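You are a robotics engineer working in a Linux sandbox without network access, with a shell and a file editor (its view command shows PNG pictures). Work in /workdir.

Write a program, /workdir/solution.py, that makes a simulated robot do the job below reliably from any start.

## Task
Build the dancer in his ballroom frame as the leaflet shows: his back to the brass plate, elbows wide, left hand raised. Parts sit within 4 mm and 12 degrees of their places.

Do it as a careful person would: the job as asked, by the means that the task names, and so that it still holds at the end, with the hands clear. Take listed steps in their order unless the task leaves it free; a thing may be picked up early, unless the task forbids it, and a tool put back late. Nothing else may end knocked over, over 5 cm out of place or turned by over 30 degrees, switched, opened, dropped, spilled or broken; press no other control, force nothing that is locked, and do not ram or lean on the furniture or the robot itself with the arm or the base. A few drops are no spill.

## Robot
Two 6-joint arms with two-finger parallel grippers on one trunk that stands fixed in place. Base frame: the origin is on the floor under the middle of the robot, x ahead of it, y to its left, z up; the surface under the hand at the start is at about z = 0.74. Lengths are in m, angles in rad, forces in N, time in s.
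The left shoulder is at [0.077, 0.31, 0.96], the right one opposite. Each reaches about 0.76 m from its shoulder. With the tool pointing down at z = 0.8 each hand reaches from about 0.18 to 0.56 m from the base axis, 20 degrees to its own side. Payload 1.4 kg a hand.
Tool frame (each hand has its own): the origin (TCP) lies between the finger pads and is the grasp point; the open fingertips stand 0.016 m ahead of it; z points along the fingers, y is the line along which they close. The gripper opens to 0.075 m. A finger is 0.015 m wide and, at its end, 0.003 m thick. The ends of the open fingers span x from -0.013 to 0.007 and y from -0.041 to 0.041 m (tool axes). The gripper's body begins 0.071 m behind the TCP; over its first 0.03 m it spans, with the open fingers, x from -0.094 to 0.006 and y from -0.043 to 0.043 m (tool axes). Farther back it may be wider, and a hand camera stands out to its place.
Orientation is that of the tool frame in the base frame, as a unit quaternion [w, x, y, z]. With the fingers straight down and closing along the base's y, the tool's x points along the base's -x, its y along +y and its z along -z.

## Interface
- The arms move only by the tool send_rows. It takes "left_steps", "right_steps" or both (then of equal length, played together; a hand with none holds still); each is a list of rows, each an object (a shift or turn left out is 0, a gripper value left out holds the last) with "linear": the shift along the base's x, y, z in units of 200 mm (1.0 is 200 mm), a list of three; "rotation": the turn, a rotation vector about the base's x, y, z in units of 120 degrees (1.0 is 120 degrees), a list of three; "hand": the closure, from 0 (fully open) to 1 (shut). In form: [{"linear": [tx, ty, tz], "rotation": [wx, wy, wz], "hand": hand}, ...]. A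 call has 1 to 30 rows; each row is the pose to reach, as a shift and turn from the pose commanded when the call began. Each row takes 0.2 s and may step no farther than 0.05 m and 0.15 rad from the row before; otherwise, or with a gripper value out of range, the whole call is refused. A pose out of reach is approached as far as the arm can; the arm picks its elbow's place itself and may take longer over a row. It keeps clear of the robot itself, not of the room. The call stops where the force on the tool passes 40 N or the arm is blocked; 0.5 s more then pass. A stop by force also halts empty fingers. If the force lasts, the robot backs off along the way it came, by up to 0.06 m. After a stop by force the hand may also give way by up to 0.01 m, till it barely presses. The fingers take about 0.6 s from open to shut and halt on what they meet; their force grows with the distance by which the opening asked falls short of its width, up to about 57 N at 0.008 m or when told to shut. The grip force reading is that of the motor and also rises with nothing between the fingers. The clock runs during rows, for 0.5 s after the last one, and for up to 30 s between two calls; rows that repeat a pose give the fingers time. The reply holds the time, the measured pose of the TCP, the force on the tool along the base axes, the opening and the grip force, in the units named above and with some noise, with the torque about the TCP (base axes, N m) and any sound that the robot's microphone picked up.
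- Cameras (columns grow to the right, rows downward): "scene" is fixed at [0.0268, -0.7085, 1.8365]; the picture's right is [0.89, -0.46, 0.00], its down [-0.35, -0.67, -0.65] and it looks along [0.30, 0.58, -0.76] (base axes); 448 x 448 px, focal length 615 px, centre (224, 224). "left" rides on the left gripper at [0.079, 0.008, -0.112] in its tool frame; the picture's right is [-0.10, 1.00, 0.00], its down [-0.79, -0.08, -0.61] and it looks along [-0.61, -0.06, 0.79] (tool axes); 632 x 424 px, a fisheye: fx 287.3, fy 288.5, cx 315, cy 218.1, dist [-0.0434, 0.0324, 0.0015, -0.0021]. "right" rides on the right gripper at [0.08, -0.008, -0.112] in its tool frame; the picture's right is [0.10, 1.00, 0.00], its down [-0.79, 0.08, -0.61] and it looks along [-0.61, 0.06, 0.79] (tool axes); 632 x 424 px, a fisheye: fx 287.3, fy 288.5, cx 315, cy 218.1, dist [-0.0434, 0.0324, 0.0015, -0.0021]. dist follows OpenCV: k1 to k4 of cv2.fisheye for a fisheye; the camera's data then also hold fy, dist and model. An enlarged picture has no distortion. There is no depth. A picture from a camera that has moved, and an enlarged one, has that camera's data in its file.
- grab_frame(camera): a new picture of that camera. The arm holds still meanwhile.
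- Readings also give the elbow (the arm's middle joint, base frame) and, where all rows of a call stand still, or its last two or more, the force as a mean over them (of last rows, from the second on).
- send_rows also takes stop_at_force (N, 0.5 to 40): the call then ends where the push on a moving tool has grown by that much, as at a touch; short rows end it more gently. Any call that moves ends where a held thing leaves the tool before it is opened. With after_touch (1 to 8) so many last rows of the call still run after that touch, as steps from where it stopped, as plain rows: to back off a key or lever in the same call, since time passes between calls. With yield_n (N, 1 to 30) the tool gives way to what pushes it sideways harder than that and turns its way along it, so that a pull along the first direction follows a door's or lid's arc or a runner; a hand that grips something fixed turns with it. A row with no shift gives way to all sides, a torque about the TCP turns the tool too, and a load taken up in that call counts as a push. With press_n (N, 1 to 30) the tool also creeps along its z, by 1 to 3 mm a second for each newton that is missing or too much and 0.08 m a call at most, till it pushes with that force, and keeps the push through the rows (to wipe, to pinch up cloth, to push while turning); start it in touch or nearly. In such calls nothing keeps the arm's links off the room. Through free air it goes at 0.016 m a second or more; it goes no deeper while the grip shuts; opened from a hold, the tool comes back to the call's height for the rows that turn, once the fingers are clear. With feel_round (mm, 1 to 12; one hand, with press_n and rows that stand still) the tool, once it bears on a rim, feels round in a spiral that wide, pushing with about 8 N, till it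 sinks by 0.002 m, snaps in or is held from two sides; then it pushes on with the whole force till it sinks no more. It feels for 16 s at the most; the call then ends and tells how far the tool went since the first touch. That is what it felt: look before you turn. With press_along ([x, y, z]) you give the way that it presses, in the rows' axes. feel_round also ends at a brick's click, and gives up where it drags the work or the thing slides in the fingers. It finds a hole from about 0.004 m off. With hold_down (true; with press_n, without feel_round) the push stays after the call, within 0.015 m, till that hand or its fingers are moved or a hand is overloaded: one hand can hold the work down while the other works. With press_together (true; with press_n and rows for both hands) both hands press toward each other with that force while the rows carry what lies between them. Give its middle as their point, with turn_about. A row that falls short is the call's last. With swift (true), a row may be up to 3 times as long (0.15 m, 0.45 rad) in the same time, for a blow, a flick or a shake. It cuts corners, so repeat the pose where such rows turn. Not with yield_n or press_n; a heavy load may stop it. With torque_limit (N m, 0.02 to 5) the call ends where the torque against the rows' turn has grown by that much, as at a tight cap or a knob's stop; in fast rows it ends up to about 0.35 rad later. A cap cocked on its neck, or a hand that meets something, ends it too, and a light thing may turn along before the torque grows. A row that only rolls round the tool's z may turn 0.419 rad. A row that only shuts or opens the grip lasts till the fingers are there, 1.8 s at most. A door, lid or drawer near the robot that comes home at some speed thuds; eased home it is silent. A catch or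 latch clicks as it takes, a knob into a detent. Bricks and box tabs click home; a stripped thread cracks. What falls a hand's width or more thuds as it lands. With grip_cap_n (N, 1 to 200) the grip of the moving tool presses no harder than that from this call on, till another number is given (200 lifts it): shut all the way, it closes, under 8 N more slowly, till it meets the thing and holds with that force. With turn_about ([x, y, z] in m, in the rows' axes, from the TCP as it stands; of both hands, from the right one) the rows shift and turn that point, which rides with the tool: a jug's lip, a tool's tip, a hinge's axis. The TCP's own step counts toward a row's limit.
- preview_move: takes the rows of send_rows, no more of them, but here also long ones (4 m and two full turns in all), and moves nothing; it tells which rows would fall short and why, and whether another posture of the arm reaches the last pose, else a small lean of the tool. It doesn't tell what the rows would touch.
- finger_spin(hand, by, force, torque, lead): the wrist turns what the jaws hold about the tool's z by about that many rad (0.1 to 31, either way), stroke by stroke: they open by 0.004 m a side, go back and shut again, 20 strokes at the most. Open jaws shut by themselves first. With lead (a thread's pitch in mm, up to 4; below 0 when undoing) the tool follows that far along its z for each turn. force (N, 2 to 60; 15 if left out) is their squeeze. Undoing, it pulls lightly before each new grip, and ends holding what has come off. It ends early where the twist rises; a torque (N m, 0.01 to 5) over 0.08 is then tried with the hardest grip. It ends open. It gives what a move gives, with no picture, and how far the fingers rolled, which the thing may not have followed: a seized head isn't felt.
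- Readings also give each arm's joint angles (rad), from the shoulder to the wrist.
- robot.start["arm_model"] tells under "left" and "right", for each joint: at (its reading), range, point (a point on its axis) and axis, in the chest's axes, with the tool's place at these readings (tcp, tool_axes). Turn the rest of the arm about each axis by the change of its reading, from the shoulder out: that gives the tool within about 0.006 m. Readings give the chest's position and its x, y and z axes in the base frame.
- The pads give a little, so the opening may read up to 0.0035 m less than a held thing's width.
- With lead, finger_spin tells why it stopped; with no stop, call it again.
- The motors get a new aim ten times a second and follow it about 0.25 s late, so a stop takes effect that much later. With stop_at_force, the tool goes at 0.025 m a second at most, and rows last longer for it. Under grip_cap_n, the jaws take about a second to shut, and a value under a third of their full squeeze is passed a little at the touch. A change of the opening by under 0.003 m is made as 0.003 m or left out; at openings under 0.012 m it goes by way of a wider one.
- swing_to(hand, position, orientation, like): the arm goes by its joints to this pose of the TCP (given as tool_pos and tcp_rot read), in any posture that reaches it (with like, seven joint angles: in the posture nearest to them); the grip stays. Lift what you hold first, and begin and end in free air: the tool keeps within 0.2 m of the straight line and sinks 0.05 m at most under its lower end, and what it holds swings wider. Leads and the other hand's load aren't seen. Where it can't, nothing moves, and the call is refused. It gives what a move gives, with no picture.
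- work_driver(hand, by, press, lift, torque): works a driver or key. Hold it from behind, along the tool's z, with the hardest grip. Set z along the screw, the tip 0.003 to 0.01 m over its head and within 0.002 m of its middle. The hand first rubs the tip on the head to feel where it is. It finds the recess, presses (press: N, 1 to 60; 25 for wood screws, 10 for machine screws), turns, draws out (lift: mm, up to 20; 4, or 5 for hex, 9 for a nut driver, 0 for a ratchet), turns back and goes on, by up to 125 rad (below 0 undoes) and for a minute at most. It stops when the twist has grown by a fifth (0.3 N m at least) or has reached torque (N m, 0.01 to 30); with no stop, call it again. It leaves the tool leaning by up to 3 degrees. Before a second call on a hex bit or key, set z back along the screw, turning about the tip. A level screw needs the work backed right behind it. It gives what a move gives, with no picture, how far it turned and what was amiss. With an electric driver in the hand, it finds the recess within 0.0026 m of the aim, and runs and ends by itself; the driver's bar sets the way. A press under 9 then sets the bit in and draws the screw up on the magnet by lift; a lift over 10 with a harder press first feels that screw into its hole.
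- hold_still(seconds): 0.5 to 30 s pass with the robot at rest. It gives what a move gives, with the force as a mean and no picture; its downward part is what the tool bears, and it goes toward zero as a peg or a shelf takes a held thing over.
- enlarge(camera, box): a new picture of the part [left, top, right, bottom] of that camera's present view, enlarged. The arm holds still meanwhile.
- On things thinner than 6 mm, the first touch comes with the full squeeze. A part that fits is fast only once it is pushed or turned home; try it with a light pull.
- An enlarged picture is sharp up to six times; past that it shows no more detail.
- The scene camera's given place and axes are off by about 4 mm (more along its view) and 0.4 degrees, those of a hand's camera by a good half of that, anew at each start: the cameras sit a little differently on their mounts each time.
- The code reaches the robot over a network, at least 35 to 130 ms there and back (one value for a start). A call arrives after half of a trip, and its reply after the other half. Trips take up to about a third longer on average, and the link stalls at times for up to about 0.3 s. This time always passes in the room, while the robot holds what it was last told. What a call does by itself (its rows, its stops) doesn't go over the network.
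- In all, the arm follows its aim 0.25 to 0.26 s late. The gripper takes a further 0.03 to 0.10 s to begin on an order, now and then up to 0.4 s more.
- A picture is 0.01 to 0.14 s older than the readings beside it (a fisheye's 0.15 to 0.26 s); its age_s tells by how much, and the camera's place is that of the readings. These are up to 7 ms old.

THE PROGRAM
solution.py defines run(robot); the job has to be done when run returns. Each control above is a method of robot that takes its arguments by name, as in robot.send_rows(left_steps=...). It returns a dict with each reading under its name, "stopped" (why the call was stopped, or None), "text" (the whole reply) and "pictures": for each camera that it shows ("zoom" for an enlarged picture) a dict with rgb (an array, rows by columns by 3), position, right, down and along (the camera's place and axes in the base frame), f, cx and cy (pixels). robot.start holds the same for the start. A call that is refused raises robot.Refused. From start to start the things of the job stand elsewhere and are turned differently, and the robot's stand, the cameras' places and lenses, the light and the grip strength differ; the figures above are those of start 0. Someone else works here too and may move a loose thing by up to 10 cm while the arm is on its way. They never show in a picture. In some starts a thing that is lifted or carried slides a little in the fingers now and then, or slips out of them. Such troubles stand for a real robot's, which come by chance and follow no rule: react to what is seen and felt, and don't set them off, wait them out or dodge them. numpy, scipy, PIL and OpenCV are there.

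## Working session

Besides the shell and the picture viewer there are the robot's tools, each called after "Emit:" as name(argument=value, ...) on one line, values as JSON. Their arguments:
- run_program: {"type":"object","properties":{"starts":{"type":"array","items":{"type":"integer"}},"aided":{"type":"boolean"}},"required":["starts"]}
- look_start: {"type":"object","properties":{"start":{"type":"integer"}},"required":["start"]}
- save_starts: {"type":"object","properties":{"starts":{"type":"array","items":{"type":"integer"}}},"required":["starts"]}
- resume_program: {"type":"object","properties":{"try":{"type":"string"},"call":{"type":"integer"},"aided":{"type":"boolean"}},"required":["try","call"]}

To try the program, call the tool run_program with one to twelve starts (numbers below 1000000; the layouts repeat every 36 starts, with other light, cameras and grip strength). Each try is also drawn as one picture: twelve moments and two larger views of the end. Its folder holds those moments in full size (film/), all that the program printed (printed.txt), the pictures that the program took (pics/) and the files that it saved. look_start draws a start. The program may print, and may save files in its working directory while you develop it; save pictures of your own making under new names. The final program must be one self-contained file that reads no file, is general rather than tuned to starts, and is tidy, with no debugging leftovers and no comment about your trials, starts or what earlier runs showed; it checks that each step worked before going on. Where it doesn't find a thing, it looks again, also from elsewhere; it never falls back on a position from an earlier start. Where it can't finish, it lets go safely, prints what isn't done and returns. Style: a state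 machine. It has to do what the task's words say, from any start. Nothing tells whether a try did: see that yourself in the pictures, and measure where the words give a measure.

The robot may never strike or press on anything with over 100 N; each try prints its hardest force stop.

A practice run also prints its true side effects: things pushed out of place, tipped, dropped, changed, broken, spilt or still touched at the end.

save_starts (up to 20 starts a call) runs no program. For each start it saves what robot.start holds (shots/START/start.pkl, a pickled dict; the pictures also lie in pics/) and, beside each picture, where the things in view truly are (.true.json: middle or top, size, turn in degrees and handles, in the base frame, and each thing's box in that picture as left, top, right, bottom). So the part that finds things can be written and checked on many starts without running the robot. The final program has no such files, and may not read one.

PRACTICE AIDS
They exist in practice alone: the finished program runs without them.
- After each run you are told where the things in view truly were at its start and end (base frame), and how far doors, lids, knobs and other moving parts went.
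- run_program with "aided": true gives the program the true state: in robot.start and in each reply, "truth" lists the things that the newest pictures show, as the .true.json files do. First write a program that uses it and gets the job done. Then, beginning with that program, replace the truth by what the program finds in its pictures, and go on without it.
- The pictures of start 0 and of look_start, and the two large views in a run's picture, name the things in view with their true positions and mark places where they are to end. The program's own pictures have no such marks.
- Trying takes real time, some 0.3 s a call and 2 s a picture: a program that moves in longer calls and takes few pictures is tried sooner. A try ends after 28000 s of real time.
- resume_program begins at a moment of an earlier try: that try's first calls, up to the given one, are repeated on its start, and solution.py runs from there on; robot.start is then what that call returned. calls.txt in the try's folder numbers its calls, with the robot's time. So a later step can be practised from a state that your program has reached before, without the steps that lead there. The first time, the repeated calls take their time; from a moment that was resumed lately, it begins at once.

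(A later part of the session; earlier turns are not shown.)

View /workdir/runs/038_start23/film.png

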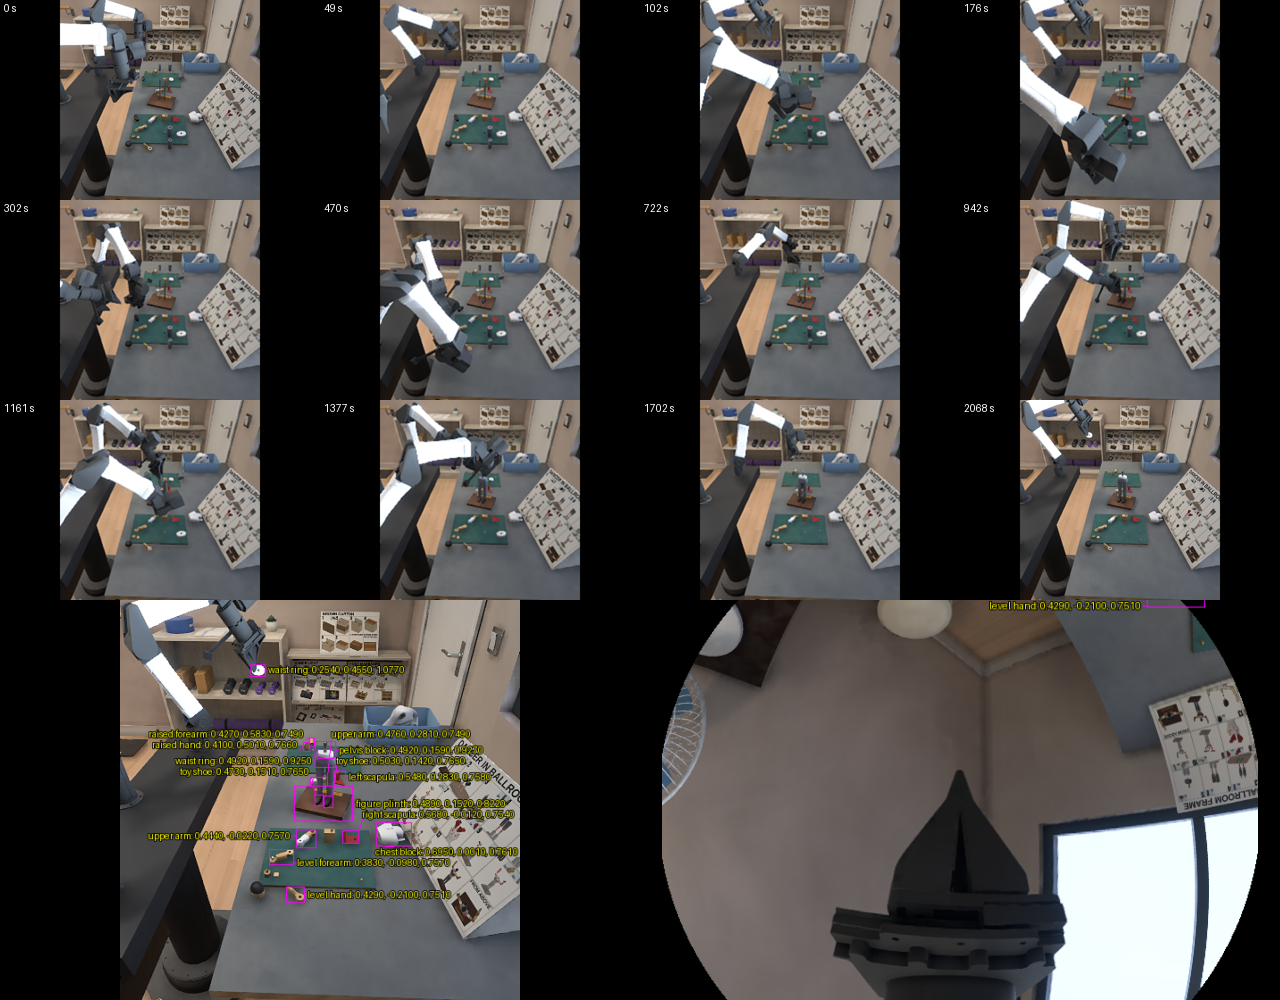

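```bash
cd /workdir && tail -75 runs/038_start23/calls.txt | cut -c1-200; cat dev/h_room.py
```

```text
1172 1918.2 s hold_still
1173 1918.3 s grab_frame
1174 1918.7 s enlarge
1175 1918.7 s enlarge
1176 1921.2 s send_rows
1177 1922.3 s hold_still
1178 1922.4 s grab_frame
1179 1922.6 s enlarge
1180 1922.8 s enlarge
1181 1925.3 s send_rows
1182 1926.4 s hold_still
1183 1926.5 s grab_frame
1184 1926.8 s enlarge
1185 1926.8 s enlarge
1186 1929.3 s send_rows
1187 1930.4 s hold_still
1188 1930.5 s grab_frame
1189 1930.7 s enlarge
1190 1930.8 s enlarge
1191 1930.9 s enlarge
1192 1934.1 s send_rows
1193 1935.1 s hold_still
1194 1935.2 s grab_frame
1195 1938.1 s send_rows
1196 1939.1 s hold_still
1197 1939.2 s grab_frame
1198 1939.5 s enlarge
1199 1939.5 s enlarge
1200 1942.3 s send_rows
1201 1943.4 s hold_still
1202 1943.4 s grab_frame
1203 1943.7 s enlarge
1204 1947.0 s send_rows
1205 1948.1 s hold_still
1206 1948.2 s grab_frame
1207 1948.4 s enlarge
1208 1951.5 s send_rows
1209 1952.6 s hold_still
1210 1952.6 s grab_frame
1211 1953.0 s enlarge
1212 1956.1 s send_rows
1213 1957.2 s hold_still
1214 1957.3 s grab_frame
1215 1957.5 s enlarge
1216 1990.1 s send_rows
1217 1996.2 s send_rows
1218 1997.3 s hold_still
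1219 1997.4 s grab_frame
1220 2002.9 s send_rows
1221 2004.0 s hold_still
1222 2004.0 s grab_frame
1223 2004.3 s enlarge
1224 2004.4 s enlarge
1225 2009.8 s send_rows
1226 2015.2 s send_rows
1227 2022.4 s send_rows
1228 2023.5 s hold_still
1229 2023.5 s grab_frame
1230 2028.8 s send_rows
1231 2029.9 s hold_still
1232 2030.0 s grab_frame
1233 2030.3 s enlarge
1234 2030.4 s enlarge
1235 2035.8 s send_rows
1236 2040.7 s send_rows
1237 2048.5 s send_rows
1238 2049.6 s hold_still
1239 2049.6 s grab_frame
1240 2055.2 s send_rows
1241 2056.3 s hold_still
1242 2056.4 s grab_frame
1243 2056.6 s enlarge
1244 2056.7 s enlarge
1245 2062.9 s send_rows
1246 2068.2 s send_rows
from g_arm import *


# ---------------------------------------------------------------- the room: looking and getting about

def sphere(count):
    k = np.arange(count) + 0.5
    z, around = 1 - 2 * k / count, k * np.pi * (3 - 5 ** 0.5)
    return np.stack([np.sqrt(1 - z * z) * np.cos(around), np.sqrt(1 - z * z) * np.sin(around), z], 1)


def passing(points):
    """How near to the origin the straight line between each two of the points passes."""
    products = points @ points.T
    own = np.diag(products)[:, None]
    lengths = own + own.T - 2 * products + 1e-9
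    share = ((own - products) / lengths).clip(0, 1)
    return np.sqrt((own - 2 * share * (own - products) + share ** 2 * lengths).clip(0))


# How well a pose is known: across and along the upright (for a grip, the line of the fingers), in tilt and about it.
PLAY, GRIP_PLAY, SEAT_PLAY = (1.5 * MM, 1.5 * MM, 0.05, 0.05), (2 * MM, 0.7 * MM, 0.04, 0.08), (0.5 * MM, 1 * MM, 0.02, 0.04)
OPEN = 17 * MM    # the clearance that quick moves need
REST = {'left': np.array([0.7, -0.45, 0.2, 1.2, 0, 0]), 'right': np.array([-0.7, -0.45, 0.2, 1.2, 0, 0])}
RAISED = np.array([(-0.45, 0.2, 1.2), (-0.45, -0.1, 1.1), (-0.3, -0.5, 1), (0, -0.6, 0.6)])    # shoulder, elbow and wrist of high postures


class Room:
    """Both arms and everything that they know of."""

    def __init__(self, robot):
        self.robot, self.belief, self.random = robot, Belief(), np.random.default_rng(0)
        self.arms = [Arm(robot, side, self.belief) for side in ('left', 'right')]
        self.arms[0].other, self.arms[1].other = self.arms[::-1]
        self.table = Estimate(pose(position=(0.4, 0.13, TABLE_HEIGHT)))
        self.belief.restart(self.table, np.diag(np.square([0.1, 0.1, 1e-4, 2e-4, 2e-4, 0.01])))
        self.mats = [self.add('mat', MAT, shifted(self.table.T, side * MAT_OFFSET * EY), (6 * MM, 1e-4, 2e-4, 0.025), self.table)
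                     for side in (1, -1)]
        self.stands = [Thing('stands', shape, np.eye(4), mat) for shape, mat in zip(STANDS, self.mats)]
        self.basket = Thing('basket', BASKET, np.eye(4), self.table)
        self.beam = Thing('beam', BEAM, np.eye(4))
        self.leaflet = self.plinth = None
        self.parts, self.unknown, self.lost = [], [], []

    def holder(self, part):
        return next((arm for arm in self.arms if arm.held is part), None)

    @property
    def things(self):
        found = [thing for thing in (self.leaflet, self.plinth) if thing]
        return self.mats + self.stands + [self.basket, self.beam] + found + self.parts

    @property
    def loose(self):
        return [part for part in self.parts if part.carrier is not self.plinth]

    def remove(self, part):
        self.parts.remove(part)
        self.lost.append(part.middle)
        self.belief.forget(part)

    def mat_near(self, point):
        return self.mats[int(point[1] < self.table.T[1, 3])]

    def add(self, kind, shape, T, play, carrier=None):
        carrier = carrier or self.mat_near(T[:3, 3])
        thing = Thing(kind, shape, inverse(carrier.pose) @ T, carrier)
        self.belief.restart(thing, thing.scatter(*play))
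        return thing

    def assume(self, part, T, carrier):
        """Takes a part to be in about this pose, whatever was known before."""
        part.put(T, carrier)
        held = isinstance(carrier, Hand)
        self.belief.restart(part, part.scatter(*GRIP_PLAY, carrier.T[:3, 1]) if held else part.scatter(*PLAY))

    # ------------------------------------------------------------ looking

    def snap(self, arm, point=None, width=None):
        """A whole picture, or an enlarged one around a point."""
        picture, other = arm.frame() if point is None else arm.zoom(point, width), arm.other
        picture.blockers += [(finger.shape, finger.chain) for finger in other.fingers]
        picture.blockers += [(shape, [Node(T)]) for shape, T in other.outline(other.tool)[2:] if picture.may_show(shape, T)]
        return picture

    def views(self, pictures, things):
        """For each picture, those of the things that it may show, and what else may hide them."""
        views = []
        for picture in pictures:
            near = [thing for thing in dict.fromkeys(self.things + things) if picture.may_show(thing.shape, thing.pose)]
            views.append((picture, [(t.shape, t.chain) for t in near if t in things],
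                          [(t.shape, t.chain) for t in near if t not in things and t.kind != 'mat']))
        return views

    def observe(self, pictures, things, reach, count=160, least=0.25, nudges=()):
        """Fits things to pictures and learns from those whose contours are there. Gives each one's support,
        or None where too little of it is in view. nudges: estimates, with poses for the fit to begin from."""
        verdict = dict.fromkeys(things)
        while things and pictures:
            fit = self.belief.propose(self.views(pictures, things), reach, count, nudges)
            for thing in things:
                share, points = fit.support(thing)
                verdict[thing] = share if points >= 12 else None
            absent = [thing for thing in things if verdict[thing] is not None and verdict[thing] < least]
            if not absent:
                self.belief.accept(fit)
                break
            fit.undo()
            things = [thing for thing in things if thing not in absent]
        return verdict

    def track(self, thing, pictures):
        """Learns from a loose thing in pictures, and follows it if it has shifted a little.
        Tells whether it is there, or gives None where too little of its place is in view."""
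        for shift in (0, 0.01):
            self.belief.loosen(thing, thing.scatter(shift, 0, 0, 10 * shift))
            share = self.observe(pictures, [thing], 5 * MM + 2 * shift, least=0.45)[thing]
            if share is None or share >= 0.45:
                return share and True
        return False

    def replace(self, old, kind, shape, T):
        """Puts a large thing at a new pose, if there is one."""
        if T is None:
            return old
        if old is None:
            return self.add(kind, shape, T, (4 * MM, 0.2 * MM, 0.001, 0.03), self.table)
        old.put(T, self.table)
        self.belief.restart(old, old.scatter(4 * MM, 0.2 * MM, 0.001, 0.03))
        return old

    def keep(self, picture, arm):
        """Fixes a picture to the table as it is now, for use after the arm has gone on."""
        if self.plinth:
            picture.blockers.append((PLINTH, self.plinth.chain))
        return picture.freeze(self.mats[self.arms.index(arm)])

    # ------------------------------------------------------------ getting about

    def space(self, arm=None, without=(), extra=()):
        """What an arm has to keep clear of; without an arm, the room alone."""
        hands = [a.hand for a in self.arms if arm is None or a is arm]
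        obstacles = [(t.shape, t.pose) for t in self.things + self.unknown if t not in without and t.carrier not in hands]
        floors = [mat.pose for mat in self.mats], self.plinth and self.plinth.pose
        if arm is None:
            return Space(obstacles + list(extra), *floors)
        other = arm.other
        obstacles += hand_outline(other.tool, other.opening)
        return Space(obstacles + list(extra), *floors, ball_centres(other.side, solve_joints(other.side, other.tool)))

    def clearance(self, arm, space, tools):
        """How far the arm, as it is now and with what it holds, would keep from everything."""
        out = np.minimum(space.hand_clear(tools, arm.opening), space.arm_clear(arm.hand, tools))
        return out if arm.held is None else np.minimum(out, space.clear(arm.held.shape, tools @ arm.held.T))

    def way_out(self, arm, tool, space):
        """The pose in the open that is safest to reach in a straight line from a tool pose, or the one nearest to that."""
        start = self.clearance(arm, space, tool[None])[0]
        best = 100 * max(OPEN - start, 0), tool
        ways = np.concatenate([[EZ, -tool[:3, 2]], sphere(50)[:35]])
        costs, least = np.zeros(len(ways)), min(slack(arm.hand.joints(tool)), 0.04) - 0.01
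        for distance in np.arange(5, 180, 5) * MM:
            if not len(ways) or costs.min() >= best[0]:
                break
            tools = pose(tool[:3, :3], tool[:3, 3] + ways * distance)
            clear = self.clearance(arm, space, tools)
            costs += 5 * MM * (1 + 3 * np.exp(-(clear - min(start, 0)) / (3 * MM)))
            costs[(clear < min(start, 4 * MM) - 1.2 * MM) | (slack(arm.hand.joints(tools, rough=True)) < least)] = np.inf
            total = costs + 100 * (OPEN - clear).clip(0)
            if total.min() < best[0]:
                best = total.min(), tools[total.argmin()]
            ways, costs = ways[costs < best[0]], costs[costs < best[0]]
        return best[1]

    def overhang(self, arm, q):
        """How much the way between each two joint readings takes what the hand holds near or past the table's edge."""
        tools = forward(arm.side, np.linspace(q[:, None], q, 7)[1::2])
        places = apply(inverse(self.table.T), tools[..., :3, 3])[..., :2]
        inside = np.minimum(places - TABLE_LOW, TABLE_HIGH - places).min(-1)
        return (1 - inside / 0.09).clip(0, 1.5).mean(0)

    def route(self, arm, goal, space, margin=OPEN + 1 * MM):
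        """Stops (joint readings) on a way to a tool pose that is free by the margin, or None."""
        ends, rest = np.stack([arm.tool, goal]), REST[arm.side]
        lifts = np.array([0.03, 0.06, 0.1, 0.16, 0.24])[:, None]
        near = [pose(T[:3, :3], T[:3, 3] + lifts * way) for T in ends
                for way in (EZ, -T[:3, 2], unit(BASE[arm.side] + 0.3 * EZ - T[:3, 3]))]
        q = arm.hand.joints(np.concatenate([ends] + near))
        mixed = q[0] + self.random.random((60, 1)) * (q[1] - q[0])
        mixed[:, 1:4] += self.random.random((60, 1)) * (RAISED[1] - mixed[:, 1:4])
        beside = q[:2, None] + self.random.normal(size=(2, 20, 6)) * 0.2
        raised = [[end[0], *posture, *share * end[4:]] for end in q[:2] for posture in RAISED for share in (0, 1)]
        q = np.concatenate([q, mixed + self.random.normal(size=(60, 6)) * 0.18, *beside, raised, [rest]])
        tools = arm.hand.true(q)
        clear = self.clearance(arm, space, tools)
        keep = (slack(q) > 0.03) & (clear > min(clear[:2].min(), margin) + 4 * MM)
        keep[:2] = True
        q, tools = q[keep], tools[keep]
        shifts, turns = gap(tools[:, None], tools)
        rows = np.maximum(np.maximum(shifts / 0.045, turns / 0.14), np.abs(q[:, None] - q).max(-1) / 0.14) + 3
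        costs, checked = rows * (1 + 3 * self.overhang(arm, q) if arm.held else 1), set()
        for _ in range(200):
            before = dijkstra(costs, indices=0, return_predecessors=True)[1]
            if before[1] < 0:
                return None
            path = [1]
            while path[0]:
                path.insert(0, before[path[0]])
            for a, b in zip(path, path[1:]):
                if (a, b) not in checked:
                    leg = np.linspace(q[a], q[b], int(rows[a, b] * 4))
                    on_way = arm.hand.true(leg)
                    shift, angle = gap(on_way[:, None], ends)
                    needed = (clear[:2] - 4 * MM + 0.1 * (shift + 0.05 * angle)).min(1).clip(max=margin)
                    spare = self.clearance(arm, space, on_way) - needed
                    if spare.min() < 0:
                        costs += 2 * (costs > 0) * np.exp(-(passing(q - leg[spare.argmin()]) / 0.25) ** 2)
                        costs[a, b] = costs[b, a] = 0
                        break
                    checked.add((a, b))
            else:
                return q[path[1:]]
        return None

    def withdraw(self, arm):
        """Takes a hand into the open."""
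        tool = self.way_out(arm, arm.tool, self.space(arm))
        if gap(tool, arm.tool)[0] > 1 * MM:
            arm.glide(tool, 8 * MM)

    def travel(self, arm, goal, make_way=True):
        """Takes an arm to a tool pose, or to the open before it. The other arm makes way where it has to;
        where there is only a narrow way, the arm goes slowly."""
        self.withdraw(arm)
        for attempt, (margin, pace) in enumerate([(18 * MM, 1), (18 * MM, 1), (13 * MM, 0.5), (10 * MM, 0.3)]):
            space = self.space(arm)
            blocked = self.clearance(arm, space, goal[None]) < np.minimum(self.clearance(arm, self.space(), goal[None]), OPEN) - 2 * MM
            stops = None if make_way and blocked[0] and not attempt else self.route(arm, self.way_out(arm, goal, space), space, margin)
            if stops is not None:
                return arm.follow(stops, pace if arm.held is None else 0.8 * pace)
            if make_way:
                self.dismiss(arm.other)
        raise Setback(f'no free way for the {arm.side} arm')

    def park(self, arm):
        if np.abs(arm.hand.q - REST[arm.side]).max() > 0.1:
            self.travel(arm, arm.hand.true(REST[arm.side]), make_way=False)

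    def dismiss(self, arm):
        """Parks an arm; where the other one bars its way, that one goes first."""
        try:
            self.park(arm)
        except Setback:
            self.park(arm.other)
            self.park(arm)

    def viewpoints(self, arm, points, distance, dislike, space, covers):
        """Tool poses, best first, from which the arm's camera sees the points past the covers.
        dislike: the cost of each direction from the points to the camera."""
        count, target = 6000, points.mean(0)
        ways = sphere(count * 2)[:int(count * 1.15)][self.random.permutation(int(count * 1.15))[:count]]
        far, roll = self.random.uniform(0.9, 1.9, count), self.random.uniform(0, 2 * np.pi, count)
        up, aside = self.random.uniform(12, 30, count) * DEG, self.random.uniform(-20, 20, count) * DEG
        axes = frame(-ways, [0.3, 0.9, 0.1]) @ about(2, roll) @ about(1, aside) @ about(0, -up)
        tools = pose(axes, target + ways * (distance * far)[:, None]) @ inverse(arm.camera)
        q = arm.hand.joints(tools, rough=True)
        cost = dislike(ways) + 1.5 * np.abs(far - 1) + 0.3 * np.abs(q - arm.hand.q).max(1) + np.abs(up - 18 * DEG) + 0.5 * np.abs(aside)
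        cost[(slack(q) < 0.06) | (tools[:, 2, 3] < TABLE_HEIGHT + 0.035)] = np.inf
        order = np.argsort(cost)[:min(400, np.isfinite(cost).sum())]
        found = []
        for batch in np.array_split(order, 8):
            for k in batch[self.clearance(arm, space, tools[batch]) > OPEN + 2 * MM] if len(batch) else ():
                camera, own = tools[k] @ arm.camera, [(finger.shape, tools[k] @ finger.T) for finger in arm.fingers]
                outside = ~arm.lens.contains(arm.lens.pixels(apply(inverse(camera), points)))
                found.append((cost[k] + 4 * (outside | hidden(points, camera[:3, 3], covers + own)).mean(), k))
                if len(found) >= 25:
                    break
            if len(found) >= 25:
                break
        return [(cost, tools[k]) for cost, k in sorted(found)[:4]]

    def visit(self, arm, points, distance, dislike, work=(), subject=None):
        """Takes an arm's camera to where it sees the points; tells whether there was such a place.
        work: tool poses that the other arm is about to take; the view is meant for the first."""
        self.withdraw(arm)
        other = arm.other
        covers = [(t.shape, t.pose) for t in self.things if t.kind != 'mat' and t.carrier is not arm.hand and t is not subject]
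        covers += other.outline(work[0] if len(work) else other.tool)
        later = self.space(arm, extra=[item for tool in work for item in other.outline(tool)])
        space = self.space(arm) if len(work) else later
        for _, tool in self.viewpoints(arm, points, distance, dislike, later, covers):
            stops = self.route(arm, tool, space)
            if stops is not None:
                arm.follow(stops)
                return True
        return False
```

```bash
cd /workdir && sed -n 1095,1172p runs/038_start23/calls.txt | awk '{printf "%s %s %s | ", $1,$2,$4} END{print ""}'; cat dev/k_plan.py
```

```text
1095 1848.0 enlarge | 1096 1851.5 send_rows | 1097 1852.5 hold_still | 1098 1852.6 grab_frame | 1099 1853.0 enlarge | 1100 1853.0 enlarge | 1101 1853.1 enlarge | 1102 1856.5 send_rows | 1103 1857.6 hold_still | 1104 1857.6 grab_frame | 1105 1857.9 enlarge | 1106 1857.9 enlarge | 1107 1860.1 send_rows | 1108 1861.2 hold_still | 1109 1861.2 grab_frame | 1110 1861.5 enlarge | 1111 1861.6 enlarge | 1112 1861.6 enlarge | 1113 1864.0 send_rows | 1114 1865.1 hold_still | 1115 1865.1 grab_frame | 1116 1865.4 enlarge | 1117 1865.4 enlarge | 1118 1869.1 send_rows | 1119 1870.2 hold_still | 1120 1870.3 grab_frame | 1121 1870.6 enlarge | 1122 1870.7 enlarge | 1123 1874.5 send_rows | 1124 1875.5 hold_still | 1125 1875.6 grab_frame | 1126 1875.8 enlarge | 1127 1879.4 send_rows | 1128 1880.5 hold_still | 1129 1880.5 grab_frame | 1130 1880.8 enlarge | 1131 1884.0 send_rows | 1132 1885.0 hold_still | 1133 1885.1 grab_frame | 1134 1885.5 enlarge | 1135 1885.7 enlarge | 1136 1887.7 send_rows | 1137 1888.7 hold_still | 1138 1888.8 grab_frame | 1139 1889.0 enlarge | 1140 1893.2 send_rows | 1141 1896.5 send_rows | 1142 1897.5 hold_still | 1143 1897.7 grab_frame | 1144 1898.0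 enlarge | 1145 1898.1 enlarge | 1146 1898.2 enlarge | 1147 1901.0 send_rows | 1148 1902.0 hold_still | 1149 1902.1 grab_frame | 1150 1902.3 enlarge | 1151 1902.4 enlarge | 1152 1902.5 enlarge | 1153 1902.6 enlarge | 1154 1905.3 send_rows | 1155 1906.4 hold_still | 1156 1906.5 grab_frame | 1157 1906.8 enlarge | 1158 1906.8 enlarge | 1159 1907.0 enlarge | 1160 1909.3 send_rows | 1161 1910.3 hold_still | 1162 1910.5 grab_frame | 1163 1910.7 enlarge | 1164 1910.8 enlarge | 1165 1910.9 enlarge | 1166 1913.6 send_rows | 1167 1914.7 hold_still | 1168 1914.7 grab_frame | 1169 1915.0 enlarge | 1170 1915.0 enlarge | 1171 1917.2 send_rows | 1172 1918.2 hold_still | 
from j_find import *


# ---------------------------------------------------------------- the leaflet's steps

class Step:
    """One part goes down on a peg. Its seat (mm, degrees) is given in the axes of the thing that bears the peg."""

    def __init__(self, name, kind, bearer, seat, yaw, peg_length, turns=1):
        self.name, self.kind, self.bearer, self.length = name, kind, bearer, peg_length * MM
        self.seat = pose(about(2, yaw * DEG), np.multiply(seat, MM))
        self.seats = self.seat @ pose(about(2, np.arange(turns) * 2 * np.pi / turns))

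    def locks(self, step):
        """Whether this step's part keeps that of another step from coming off."""
        apart = self.seat[:3, 3] - step.seat[:3, 3]
        return self.bearer == step.name or (self.bearer == step.bearer and apart[2] > 0 and abs(apart[0]) < 20 * MM)


STEPS = [
    *[Step(f'{side} {kind}', kind, 'plinth', (x, -7.5, z), 0, 164 - z, turns)
      for kind, z, turns in (('shoe', 17, 1), ('shin', 30.7, 4), ('thigh', 90.1, 4)) for side, x in (('left', -16.65), ('right', 16.65))],
    Step('pelvis', 'pelvis', 'plinth', (0, -7.5, 149.5), 0, 14.5, 2),
    Step('lower waist ring', 'waist ring', 'pelvis', (0, 0, 30), 0, 44, 2),
    Step('upper waist ring', 'waist ring', 'pelvis', (0, 0, 40.9), 0, 33.1, 2),
    Step('chest', 'chest', 'pelvis', (0, 0, 51.2), 0, 22.8),
    Step('left scapula', 'left scapula', 'chest', (-30.7, 0, 42), 0, 23.9),
    Step('right scapula', 'right scapula', 'chest', (30.7, 0, 42), 0, 23.9),
    Step('left upper arm', 'upper arm', 'chest', (-30.7, 0, 49.8), 165, 16.1),
    Step('right upper arm', 'upper arm', 'chest', (30.7, 0, 49.8), 15, 16.1),
    Step('raised forearm', 'raised forearm', 'left upper arm', (55.5, 0, 8.9), 0, 8.4),
    Step('level forearm', 'level forearm', 'right upper arm', (55.5, 0, 8.9), 90, 8.4),
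    Step('raised hand', 'raised hand', 'raised forearm', (11.4, 0, 49.7), 0, 9.2),
    Step('level hand', 'level hand', 'level forearm', (47.45, 0, -0.8), 0, 9.2),
    Step('neck ring', 'neck ring', 'chest', (0, 0, 67.8), 0, 26, 4),
    Step('head', 'head', 'chest', (0, 0, 78), 0, 15.8),
]


# ---------------------------------------------------------------- grips

def around(axis=EZ, start=EX, angles=range(0, 180, 15)):
    """Lines across an axis, at these angles (degrees) from a start."""
    axes = frame(axis, start)
    return [np.cos(angle * DEG) * axes[:, 0] + np.sin(angle * DEG) * axes[:, 1] for angle in angles]


ROLLED, SWUNG = around(EX, EY, (0, 15, 30, 45, 68, 90, 112, 135, 150, 165)), around(EZ, EY, range(-45, 46, 15))
# Where each part may be pinched: a point (mm), the lines along which the fingers close, and a cost.
PINCHES = {
    'shoe': [((0, 3, 6.5), [EX], 0), ((0, 14, 6), [EX], 0.1), ((0, 12.85, 5), [EY], 1.5), ((0, 8, 7), [EZ], 1)],
    'shin': [((0, 0, 33), around(), 0.1), ((0, 0, 44), around(), 0)],
    'thigh': [((0, 0, 34), around(), 0.2), ((0, 0, 46), around(), 0)],
    'pelvis': [((0, 0, 15), [EY], 0), ((0, 0, 13), [EX], 0.8), ((0, 0, 48), [EX, EY], 0.2), ((0, 0, 62), [EX, EY], 0.4)],
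    'waist ring': [((0, 0, 5.5), [EY], 0), ((0, 0, 5.5), [EX], 0.5), ((14, 0, 5.5), [EZ], 0.5), ((-14, 0, 5.5), [EZ], 0.5)],
    'chest': [((0, 0, 29), [EY], 0), ((0, 0, 50), [EY], 0.5), ((0, 0, 80), [EX, EY], 0.3), ((0, 0, 86), [EX, EY], 0.4),
              ((0, 0, 11), [EX], 2), *[((x * 30.7, 0, 59), around(angles=(15 * x, 90 + 15 * x)), 1.5) for x in (-1, 1)],
              *[((x, y, 21), [EZ], 1.5) for x in (-22, 22) for y in (-8, 8)]],
    'upper arm': [((0, 0, 9), SWUNG, 0.4), ((19, 0, 9), ROLLED, 0)],
    'raised forearm': [((1.5, 0, 12), around(), 0.3), ((4.2, 0, 24), around((1, 0, 4)), 0), ((7.5, 0, 37), around((1, 0, 3.5)), 0.3)],
    'level forearm': [((0, 0, 4.5), SWUNG, 0.4), ((22, 0, 0), ROLLED, 0)],
    'raised hand': [((0, 0, 7), around(angles=range(-30, 31, 15)), 0.1), ((0, 0, 20), [EX], 0.3), ((0, 0, 27), [EY], 0.6)],
    'level hand': [((0, 0, 5), SWUNG, 0.3), ((20, 0, 1.6), [EY], 0), ((26, 0, 3), [EY], 0.3), ((32, 0, 1.6), [EZ], 1.2), ((0, 0, 4.5), [EZ], 0.5)],
    'neck ring': [((0, 0, 5.5), around(), 0), ((0, 0, 7.5), around(), 0.3), ((0, 0, 5.5), [EZ], 1)],
    'head': [((0, -0.6, 26), around(), 0)],
}
for _side, _kind in ((-1, 'left scapula'), (1, 'right scapula')):
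    PINCHES[_kind] = [((0, -14, 3.9), [EX], 0), ((0, -2, 3.9), [EX], 0), ((0, -8, 3.9), [EY], 0.1), ((0, -12, 3.9), [EZ], 0.5),
                      ((-15 * _side, -24.4, -14), [EY], 0.8), ((-17 * _side, -24.4, 1), [EY], 0.8)]
# Where on the pads (tool axes, mm) the pinched point may lie, and a cost.
PADS = [((0, 0, 3), 0), ((0, 0, 8), 0.15), ((0, 0, 11.5), 0.5), ((3.5, 0, 11), 0.7), ((-3.5, 0, 11), 0.7)]


def backed(tools, distance):
    return shifted(tools, -distance * tools[..., :3, 2])


class Grips:
    """Ways to hold a part: the tool's poses in the part's axes, the widths between the pads, costs, and how far the
    fingers open. A grip that is already taken is known better than one that is planned, and gets some leeway."""

    def __init__(self, shape, found):
        columns = [np.array(column) for column in zip(*found)]
        alone, (poses, widths, _, _) = Space([(shape, np.eye(4))]), columns
        clear = np.min([alone.hand_clear(backed(poses, d), widths + 5 * MM, 3 * MM) for d in (0, 0.01, 0.02)], 0)
        self.poses, self.widths, self.costs, play = (column[(clear > 0.5 * MM) & (widths < WIDEST - 5 * MM)] for column in columns)
        self.openings, self.leeways = np.minimum(self.widths + play, WIDEST), np.zeros(len(self.poses))

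    def plus(self, **more):
        joined = copy.copy(self)
        for name, values in more.items():
            setattr(joined, name, np.concatenate([getattr(self, name), values]))
        return joined

    def and_taken(self, arm):
        """These grips, and last the one in which an arm holds the part."""
        width = arm.opening + 1 * MM
        return self.plus(poses=[inverse(arm.held.T)], widths=[width], costs=[0], openings=[min(width + 13 * MM, WIDEST)], leeways=[2 * MM])


def bite(points, T):
    """Closes the pads of a tool on the points of a part. Gives the tool's pose, the width, which points each pad
    meets, and how far the two places are from lying opposite each other."""
    local = apply(inverse(T), points)
    k = np.flatnonzero((np.abs(local[:, 0]) < 6.4 * MM) & (np.abs(local[:, 2] - 3 * MM) < 10.4 * MM))
    if len(k) < 10:
        return T, 0, (k, k), np.inf
    y = local[k, 1]
    met = k[y < y.min() + 0.5 * MM], k[y > y.max() - 0.5 * MM]
    a, b = (local[side, ::2] for side in met)
    askew = np.linalg.norm(np.maximum(a.min(0) - b.max(0), b.min(0) - a.max(0)).clip(0)) / (np.ptp(y) + 1e-6)
    return shifted(T, T[:3, 1] * (y.min() + y.max()) / 2), np.ptp(y), met, askew


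def slant(normals, line):
    return np.arccos(min(abs(unit(normals.sum(0)) @ line), 1))


def pinch(shape, centre, line, cost, pads):
    """The grips of one pinch. Slanted faces cost more, and so do pads that don't bear opposite each other, since they turn the part."""
    points, normals, _ = shape.skin(1.2 * MM)
    along = (points - centre) @ line
    near = np.linalg.norm(points - centre - along[:, None] * line, axis=1) < 3 * MM
    near &= np.abs(along) < (36 * MM if np.abs(along[near]).min() > 4.5 * MM else 5 * MM)
    ends = along[near].min(), along[near].max()
    cost += min(max(slant(normals[near & (np.abs(along - end) < 2 * MM)], line) for end in ends) / (20 * DEG), 1.2) ** 2
    points = points[(along > ends[0] - 3 * MM) & (along < ends[1] + 3 * MM)]
    across = frame(line, EZ if abs(line[2]) < 0.9 else EX)[:, [1, 2, 0]] @ about(1, np.arange(24) * 15 * DEG)
    rotations = np.concatenate([across, across @ about(2, np.pi)])
    for pad, more in pads:
        for T in pose(rotations, centre - rotations @ pad * MM):
            T, width, _, askew = bite(points, T)
            yield T, width, cost + more + min(askew / 0.2, 1.6) ** 2, 13 * MM


@functools.cache
def grips(kind):
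    return Grips(SHAPES[kind], [grip for centre, lines, cost in PINCHES[kind] for line in lines for grip in
                                pinch(SHAPES[kind], np.multiply(centre, MM), line, cost, PADS[:3] if len(lines) > 7 else PADS)])


def improvise(shape, T, space, random, count=2500):
    """Grips made up for a part that lies awkwardly: from above, no deeper than the ground lets them, and opened less."""
    points, normals, _ = shape.skin(1.2 * MM)
    lines = unit((normals[random.integers(len(points), size=count)] @ T[:3, :3].T + 0.15 * random.normal(size=(count, 3))) * [1, 1, 0.5])
    rotations = frame(lines, -EZ)[..., [1, 2, 0]] @ about(1, random.uniform(-60, 60, count) * DEG)
    rotations = np.where(random.random((count, 1, 1)) < 0.5, rotations, rotations @ about(2, np.pi))
    pads = random.uniform((-4, 0, 2), (4, 0, 12), (count, 3))[..., None] * MM
    for tool in pose(rotations, apply(T, points[random.integers(len(points), size=count)]) - (rotations @ pads)[..., 0]):
        hold, width, _, _ = bite(points, inverse(T) @ tool)
        low = min(space.above(SOLID_FINGERS[side], T @ hold @ jaw(side, width + play)) for side in (1, -1) for play in (0, 8 * MM))
        hold, width, met, askew = bite(points, inverse(T) @ shifted(T @ hold, max(1.2 * MM - low, 0) * EZ))
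        if askew < 0.25 and (angle := max(slant(normals[side], hold[:3, 1]) for side in met)) < 32 * DEG:
            rim = min(np.ptp(apply(inverse(hold), points[side])[:, 0]) for side in met)
            yield hold, width, 2 + (angle / (20 * DEG)) ** 2 + (askew / 0.2) ** 2 + (1 - rim / (5 * MM)).clip(0), 8 * MM


def upright(ups):
    """The rotations that turn these directions upward."""
    return np.swapaxes(frame(ups, [0.8, 0.5, 0.33]), 1, 2)


def resting(kind, up):
    """The rotations in which a part may be put down, to be taken anew; among them the one nearest to its present up."""
    limb = [EZ, -EZ, EY, -EY]
    ups = {'left scapula': [-EZ, (0.7, 0, 0.7), (0, -0.7, 0.7), EY], 'right scapula': [-EZ, (-0.7, 0, 0.7), (0, -0.7, 0.7), EY],
           'level hand': [(0.25, 0, 1), EY, -EY], 'raised hand': [EZ, EX, -EX], 'chest': [EZ, EY, -EY], 'upper arm': limb,
           'level forearm': limb, 'waist ring': [EZ, -EZ], 'neck ring': [EZ, -EZ], 'shoe': [EZ, EX, -EX]}.get(kind, [EZ])
    steady = rests(SHAPES[kind])
    return upright(steady[np.unique((np.array(ups + [up]) @ steady.T).argmax(1))])


# ---------------------------------------------------------------- planning how a part gets to its seat

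STAND_OFF, BACK_OFF, LIFT = 18 * MM, 40 * MM, 25 * MM
ON_PEG, THREADED = 5 * MM, 9 * MM    # depths from which a hole has surely found its peg, and from which the fingers may let go
REGRIP_COST, LAST_RESORT, DETOUR_COST = 4.0, 10.0, 40.0    # of one more grip, of too small a margin, and of a way on that isn't known yet


def penalty(margin, least, enough):
    """A cost that rises as a margin shrinks. Below the least it is that of a last resort, and soon endless."""
    return np.where(margin > least / 4, 2 * ((enough - margin) / (enough - least)).clip(0) ** 2 + LAST_RESORT * (margin < least), np.inf)


def varied(poses, costs, count):
    """The numbers of cheap poses that differ from each other."""
    costs, chosen = costs.copy(), []
    while len(chosen) < count and np.isfinite(costs.min()):
        chosen.append(costs.argmin())
        shift, angle = gap(poses, poses[chosen[-1]])
        costs += (1 - shift / 0.015 - angle / 0.7).clip(0) * 2
        costs[chosen[-1]] = np.inf
    return chosen


class Plan:
    """The next move of a part: which arm holds it how, and where it goes.
    way 'seat': the goal is a seat in the bearer's axes, and the fingers let go at the release height above it.
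    way 'table' or 'air': the goal is a pose in the room, in which the part is taken anew."""

    def __init__(self, cost, part, arm, table, grip, way, goal, release=0.0):
        self.cost, self.part, self.arm, self.way, self.goal, self.release = cost, part, arm, way, goal, release
        self.hold, self.width, self.opening = table.poses[grip], table.widths[grip], table.openings[grip]


class Planner:
    """Finds grips with which a part can be taken and set on its peg, if need be by way of the table or of the other hand."""

    def __init__(self, room):
        self.room = room

    def reach(self, arm, tools, leeways=0):
        """The cost of tool poses for the joints."""
        return penalty(slack(arm.hand.joints(tools, rough=True)) + 15 * leeways, 0.05, 0.25)

    def at_rest(self, arm, space, T, table, costs):
        """The costs of taking or leaving a part in a pose with each grip."""
        tools, openings = T @ table.poses, table.openings
        ways = [tools, backed(tools, BACK_OFF / 2), backed(tools, BACK_OFF), shifted(tools, LIFT * EZ)]
        costs = costs + np.max([self.reach(arm, way, table.leeways) for way in ways], 0)
        clear = np.full(len(tools), FAR)
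        for way in ways[:4 if space.balls is None else 3]:
            k = np.flatnonzero(np.isfinite(costs) & (clear > -1 * MM))
            if len(k):
                clear[k] = np.min([clear[k], space.hand_clear(way[k], openings[k], 8 * MM), space.arm_clear(arm.hand, way[k])], 0)
< truncated lines 227-229 >
... = np.minimum(clear[k], space.hand_clear(tools[k], table.widths[k], 8 * MM))
        return costs + penalty(clear + table.leeways, 1.5 * MM, 7 * MM)

    def at_seat(self, arm, space, step, seat, table, costs):
        """The costs of setting a part on its peg with each grip, and how high above its seat each would let go."""
        def tools_at(height, k):
            return shifted(seat, height * EZ) @ table.poses[k]

        alive, best, release = np.flatnonzero(np.isfinite(costs)), np.full(len(costs), np.inf), np.zeros(len(costs))
        clear, strain = np.full(len(costs), 8 * MM), np.zeros(len(costs))
        least = max(step.length - THREADED, 1.5 * MM)
        for height in [step.length + STAND_OFF, step.length + 8 * MM, step.length, *np.linspace(least, 1.5 * MM, int(least / 0.012) + 2)]:
            strain[alive] = np.maximum(strain[alive], self.reach(arm, tools_at(height, alive), table.leeways[alive]))
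            alive = alive[np.isfinite(strain[alive]) & (clear[alive] > 0)]
            if not len(alive):
                break
            tools, widths, leeways = tools_at(height, alive), table.widths[alive], table.leeways[alive]
            clear[alive] = np.minimum(clear[alive], np.minimum(space.hand_clear(tools, widths, 8 * MM), space.arm_clear(arm.hand, tools)) + leeways)
            if height <= least:
                free = np.min([clear[alive]] + [space.hand_clear(backed(tools, d), widths + 7 * MM, 8 * MM) + leeways
                                                for d in (0, 0.012, 0.025, BACK_OFF)], 0)
                cost = penalty(free, 1 * MM, 6 * MM) + np.maximum(strain[alive], self.reach(arm, backed(tools, BACK_OFF / 2), leeways)) \
                    + height / 0.025 + (height / 0.04) ** 2
                better = cost < best[alive]
                best[alive[better]], release[alive[better]] = cost[better], height
        return costs + best, release

    def taking(self, part, table):
        """The costs for each arm to come to hold the part with each grip."""
        room, holder = self.room, self.room.holder(part)
        if holder is None:
            space = room.space(without=[part])
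            return np.array([self.at_rest(arm, space, self.lying(part, space), table, table.costs) for arm in room.arms])
        leaving = [item for d in (0, BACK_OFF / 2) for item in hand_outline(backed(holder.tool, d), holder.opening + 8 * MM)]
        space = room.space(holder.other, without=[part], extra=leaving)
        return np.array([np.where(table.leeways, 0, np.inf) if arm is holder else
                         self.at_rest(arm, space, part.pose, table, np.where(table.leeways, np.inf, table.costs + 2)) for arm in room.arms])

    def lying(self, part, space):
        """The pose of a loose part, set on the ground if it seems to be just above or below it."""
        points = apply(part.pose, part.shape.hull)
        hover = (points[:, 2] - space.ground(points, -3 * MM)).min()
        return shifted(part.pose, -hover * EZ) if hover < 3 * MM else part.pose

    def plan(self, part, step, bearer, avoid=()):
        """The cheapest plan for a part, or None. avoid: arms and grips that were tried before."""
        room, holder = self.room, self.room.holder(part)
        space, table = room.space(without=[part]), grips(part.kind).and_taken(holder) if holder else grips(part.kind)
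        taking = self.taking(part, table)
        if not holder and ((taking < 3).sum() < 12 or len(avoid) > 3):
            if found := list(improvise(part.shape, self.lying(part, space), space, room.random)):
                table = table.plus(**vars(Grips(part.shape, found)))
                taking = self.taking(part, table)
        if not np.isfinite(taking.min()):
            return None
        dislike = np.zeros_like(taking)
        for arm, hold in avoid:
            shift, angle = gap(table.poses, hold)
            dislike[room.arms.index(arm)] += 2 * ((shift < 12 * MM) & (angle < 25 * DEG))
        if holder:
            dislike[room.arms.index(holder), -1] = max(dislike[room.arms.index(holder), -1] - 2, 0)

        def direct(wanted):
            """The best plan without a regrip, and the costs of seating the part with each of the wanted grips."""
            found = np.array([[self.at_seat(arm, space, step, bearer.pose @ seat, table, costs) for seat in step.seats]
                              for arm, costs in zip(room.arms, np.where(wanted, 0, np.inf))])
            total = (taking + dislike)[:, None] + found[:, :, 0]
            side, seat, grip = np.unravel_index(total.argmin(), total.shape)
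            return Plan(total.min(), part, room.arms[side], table, grip, 'seat', step.seats[seat], found[side, seat, 1, grip]), found[:, :, 0].min(1)

        plans = [direct(taking < taking.min() + REGRIP_COST)[0]]
        if plans[0].cost > taking.min() + REGRIP_COST + 1:
            plans[0], holding = direct(np.ones_like(taking, bool))
            anew = dislike + table.costs + np.where(table.leeways, np.inf, REGRIP_COST)
            for regrips in (1, 2, 3):
                plans += [plan for way in (self.by_air, self.by_table) for plan in way(part, space, table, taking + dislike, holding + anew)]
                if regrips == 3 or min(plan.cost for plan in plans) < taking.min() + (regrips + 2) * REGRIP_COST:
                    break
                holding = np.minimum(holding, self.foresee(part, table, holding + anew)).clip(max=DETOUR_COST if regrips > 1 else np.inf)
        best = min(plans, key=lambda plan: plan.cost)
        return best if np.isfinite(best.cost) else None

    def foresee(self, part, table, onward):
        """A guess at what it costs to go on from each grip by way of one more regrip.
        onward: the costs of taking the part anew with each grip and going on from there."""
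        costs = np.full_like(onward, np.inf)
        for side in (0, 1):
            for last in varied(table.poses, onward[1 - side], 10):
                taker = Space([item for d, openings in ((0, table.widths), (0, table.openings), (0.02, table.openings))
                               for item in hand_outline(backed(table.poses[last], d), openings[last])])
                clear = taker.hand_clear(table.poses, table.widths + 8 * MM, 9 * MM)
                costs[side] = np.minimum(costs[side], onward[1 - side, last] + 2 + penalty(clear, 3 * MM, 8 * MM))
        for rotation in resting(part.kind, part.pose[2, :3]):
            tools = pose(rotation, -(part.shape.hull @ rotation[2]).min() * EZ) @ table.poses
            lowest = np.min([apply(T, shape.hull)[..., 2].min(1) for shape, T in hand_outline(tools, table.openings)], 0)
            there = penalty(lowest, 0.5 * MM, 3 * MM) + penalty(-0.6 - tools[:, 2, 2], 0.1, 0.3)
            costs = np.minimum(costs, there + (there + onward).min())
        return costs

    def leave(self, part):
        """A plan to put a held part down anywhere, if need be from a little above the table; or None."""
        holder = self.room.holder(part)
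        table = grips(part.kind).and_taken(holder)
        taking = np.full((2, len(table.poses)), np.inf)
        taking[self.room.arms.index(holder), -1] = 0
        space = self.room.space(without=[part])
        plans = [plan for drop in (0, 3, 10) for plan in self.by_table(part, space, table, taking, np.zeros_like(taking), drop * MM)]
        return min(plans, key=lambda plan: plan.cost + plan.release / MM, default=None)

    def tamping(self, part, height):
        """An arm, and its tool's pose in the part's axes, for pushing a part that far down its peg with the shut
        fingertips; or None. They bear on an upward face, well inside its rim and near the hole."""
        room, count = self.room, 4000
        points, normals, _ = part.shape.skin(1.2 * MM)
        points = points[normals[:, 2] > 0.8]
        around_it = cKDTree(points).query_ball_point(points, 2.5 * MM, return_length=True)
        k = room.random.integers(len(points), size=count)
        rotations = frame(-sphere(2 * count)[:count], [0.3, 0.9, 0.1]) @ about(2, room.random.uniform(0, 2 * np.pi, count))
        corners = ring(square(6 * MM, 2.4 * MM), 13.4 * MM) @ np.swapaxes(rotations, 1, 2)
        touches = pose(rotations, points[k] - corners[np.arange(count), corners[..., 2].argmin(1)])
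        costs = np.linalg.norm(points[k, :2], axis=1) / (5 * MM) + 3 * (1 - around_it[k] / around_it.max())
        costs += penalty(Space([(part.shape, np.eye(4))]).hand_clear(shifted(touches, 3 * MM * EZ), np.zeros(count), 4 * MM), 0.5 * MM, 1.5 * MM)
        space, tools, found = room.space(without=[part]), part.pose @ touches, []
        ways = [shifted(tools, -(height + 1 * MM) * EZ)] + [backed(shifted(tools, 5 * MM * EZ), d) for d in (0, BACK_OFF / 2, BACK_OFF)]
        for arm in room.arms:
            total = costs + np.max([self.reach(arm, way) for way in ways], 0)
            k = np.argsort(total)[:600]
            clear = np.min([np.minimum(space.hand_clear(way[k], np.zeros(len(k)), 6 * MM), space.arm_clear(arm.hand, way[k])) for way in ways], 0)
            total = total[k] + penalty(clear, 0.7 * MM, 4 * MM)
            found.append((total.min(), arm, touches[k[total.argmin()]]))
        cost, arm, touch = min(found, key=lambda item: item[0])
        return (arm, touch) if np.isfinite(cost) else None

    def by_air(self, part, space, table, taking, onward):
        """Plans in which the other hand takes the part over."""
        pairs = []
        for side in (0, 1):
            lasts = np.array(varied(table.poses, onward[1 - side], 120))
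            for first in varied(table.poses, taking[side], 20 if len(lasts) else 0):
                giver = Space([item for d, more in ((0, 0), (0, 8 * MM), (BACK_OFF / 2, 8 * MM))
                               for item in hand_outline(backed(table.poses[first], d), table.widths[first] + more)])
                clear = np.min([giver.hand_clear(backed(table.poses[lasts], d), table.openings[lasts], 9 * MM) for d in (0, 0.02)]
                               + [giver.hand_clear(table.poses[lasts], table.widths[lasts], 8 * MM) + 1 * MM], 0)
                costs = taking[side, first] + onward[1 - side, lasts] + penalty(clear, 2.5 * MM, 8 * MM)
                pairs += [(costs[k], side, first, lasts[k]) for k in np.argsort(costs)[:3] if np.isfinite(costs[k])]
        for cost, side, first, last in sorted(pairs)[:12]:
            meeting = self.meeting(self.room.arms[side], space, table.poses[[first, last]], table.openings[last])
            if meeting is not None:
                return [Plan(cost, part, self.room.arms[side], table, first, 'air', meeting)]
        return []

    def meeting(self, giver, space, holds, opening):
        """A pose for a part in which two hands can hold it at once, or None."""
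        room, count = self.room, 20000
        arms = giver, giver.other
        places = pose(Rotation.random(count, room.random).as_matrix(), room.random.uniform((0.26, -0.2, 0.84), (0.45, 0.25, 1.12), (count, 3)))
        costs = 4 * places[:, 2, 3] + 15 * (room.table.T[0, 3] + TABLE_LOW[0] + 0.1 - places[:, 0, 3]).clip(0)    # low, and well over the table
        costs += sum(self.reach(arm, backed(places @ hold, d)) for arm, hold in zip(arms, holds) for d in (0, BACK_OFF))
        for k in np.argsort(costs)[:min(150, np.isfinite(costs).sum())]:
            tools = places[k] @ holds
            ways = [np.stack([tool, backed(tool, BACK_OFF)]) for tool in tools]
            if all(min(space.hand_clear(way, opening).min(), space.arm_clear(arm.hand, way, ball_centres(other.side, other.hand.joints(tool))).min())
                   > 18 * MM for arm, other, way, tool in zip(arms, arms[::-1], ways, tools[::-1])):
                return places[k]
        return None

    def places(self, part, space, rotations):
        """Poses, with these rotations and any turn about the upright, in which a part might be put down on free places of the table."""
        room, shape = self.room, part.shape
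        spots = flat_poses(room.table.T, np.arange(-0.12, 0.25, 0.015), np.arange(-0.45, 0.46, 0.015))[:, :3, 3]
        spots[:, 2] = space.ground(spots)
        points = space.bundles.reshape(-1, 3)
        points = points[(points[:, 2] > TABLE_HEIGHT + MAT_HEIGHT + 0.5 * MM) & (points[:, 2] < 1.1)]
        low = points[:, 2] < TABLE_HEIGHT + 0.05
        free = np.min([cKDTree(points[low, :2]).query(spots[:, :2])[0], cKDTree(points[~low, :2]).query(spots[:, :2])[0] - 0.035,
                       np.abs(space.off_mats(spots)) + 0.012], 0) - shape.radius
        chosen = []
        for want in ((0.3, 0.02), (0.4, 0.0), (0.33, -0.14), (0.4, 0.2), (0.38, 0.36), (0.3, 0.3)):
            merit = np.minimum(free, 0.05) - 0.25 * np.linalg.norm(spots[:, :2] - want, axis=1)
            merit[free < 0.015] = -np.inf
            if np.isfinite(merit.max()):
                chosen.append(merit.argmax())
                free[np.linalg.norm(spots - spots[chosen[-1]], axis=1) < 0.03] = 0
        rotations = (about(2, np.arange(12) * 30 * DEG) @ rotations[:, None]).reshape(-1, 3, 3)
        offsets = -rotations @ shape.middle
        offsets[:, 2] = -(rotations[:, 2] @ shape.hull.T).min(1)
        return pose(rotations, spots[chosen][:, None] + offsets).reshape(-1, 4, 4)

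    def by_table(self, part, space, table, taking, onward, drop=0.0):
        """Plans in which the part is put down first; with a drop, it is let go that high by a hand that points down.
        The costs of a place are guessed low, and checked once it looks best."""
        rotations = upright(-inverse(part.T)[None, :3, 2]) if drop else resting(part.kind, part.pose[2, :3])
        arms, places, checked = self.room.arms, shifted(self.places(part, space, rotations), drop * EZ), set()
        costs = np.full((2, len(places), len(table.poses)), np.inf, np.float32)
        useful = np.flatnonzero((taking.min(0) < taking.min() + 6) | (onward.min(0) < onward.min() + 6))
        for p, place in enumerate(places):
            k = useful[table.poses[useful, :3, 2] @ place[2, :3] < -0.3]
            k = k[apply(place @ table.poses[k], PALM.hull)[..., 2].min(1) > space.ground(place[:3, 3]) + 5 * MM]
            for side, arm in enumerate(arms):
                costs[side, p, k] = self.reach(arm, place @ table.poses[k])
        for _ in range(80 if len(places) else 0):
            total = taking[:, None] + costs + (costs + onward[:, None]).min((0, 2))[:, None]
            side, p, grip = np.unravel_index(total.argmin(), total.shape)
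            if not np.isfinite(total.min()):
                break
            if p in checked:
                return [Plan(total.min(), part, arms[side], table, grip, 'table', shifted(places[p], -drop * EZ), drop)]
            checked.add(p)
            for side, arm in enumerate(arms):
                costs[side, p] = self.at_rest(arm, space, places[p], table, np.where(np.isfinite(costs[side, p]), 0, np.inf))
        return []
```

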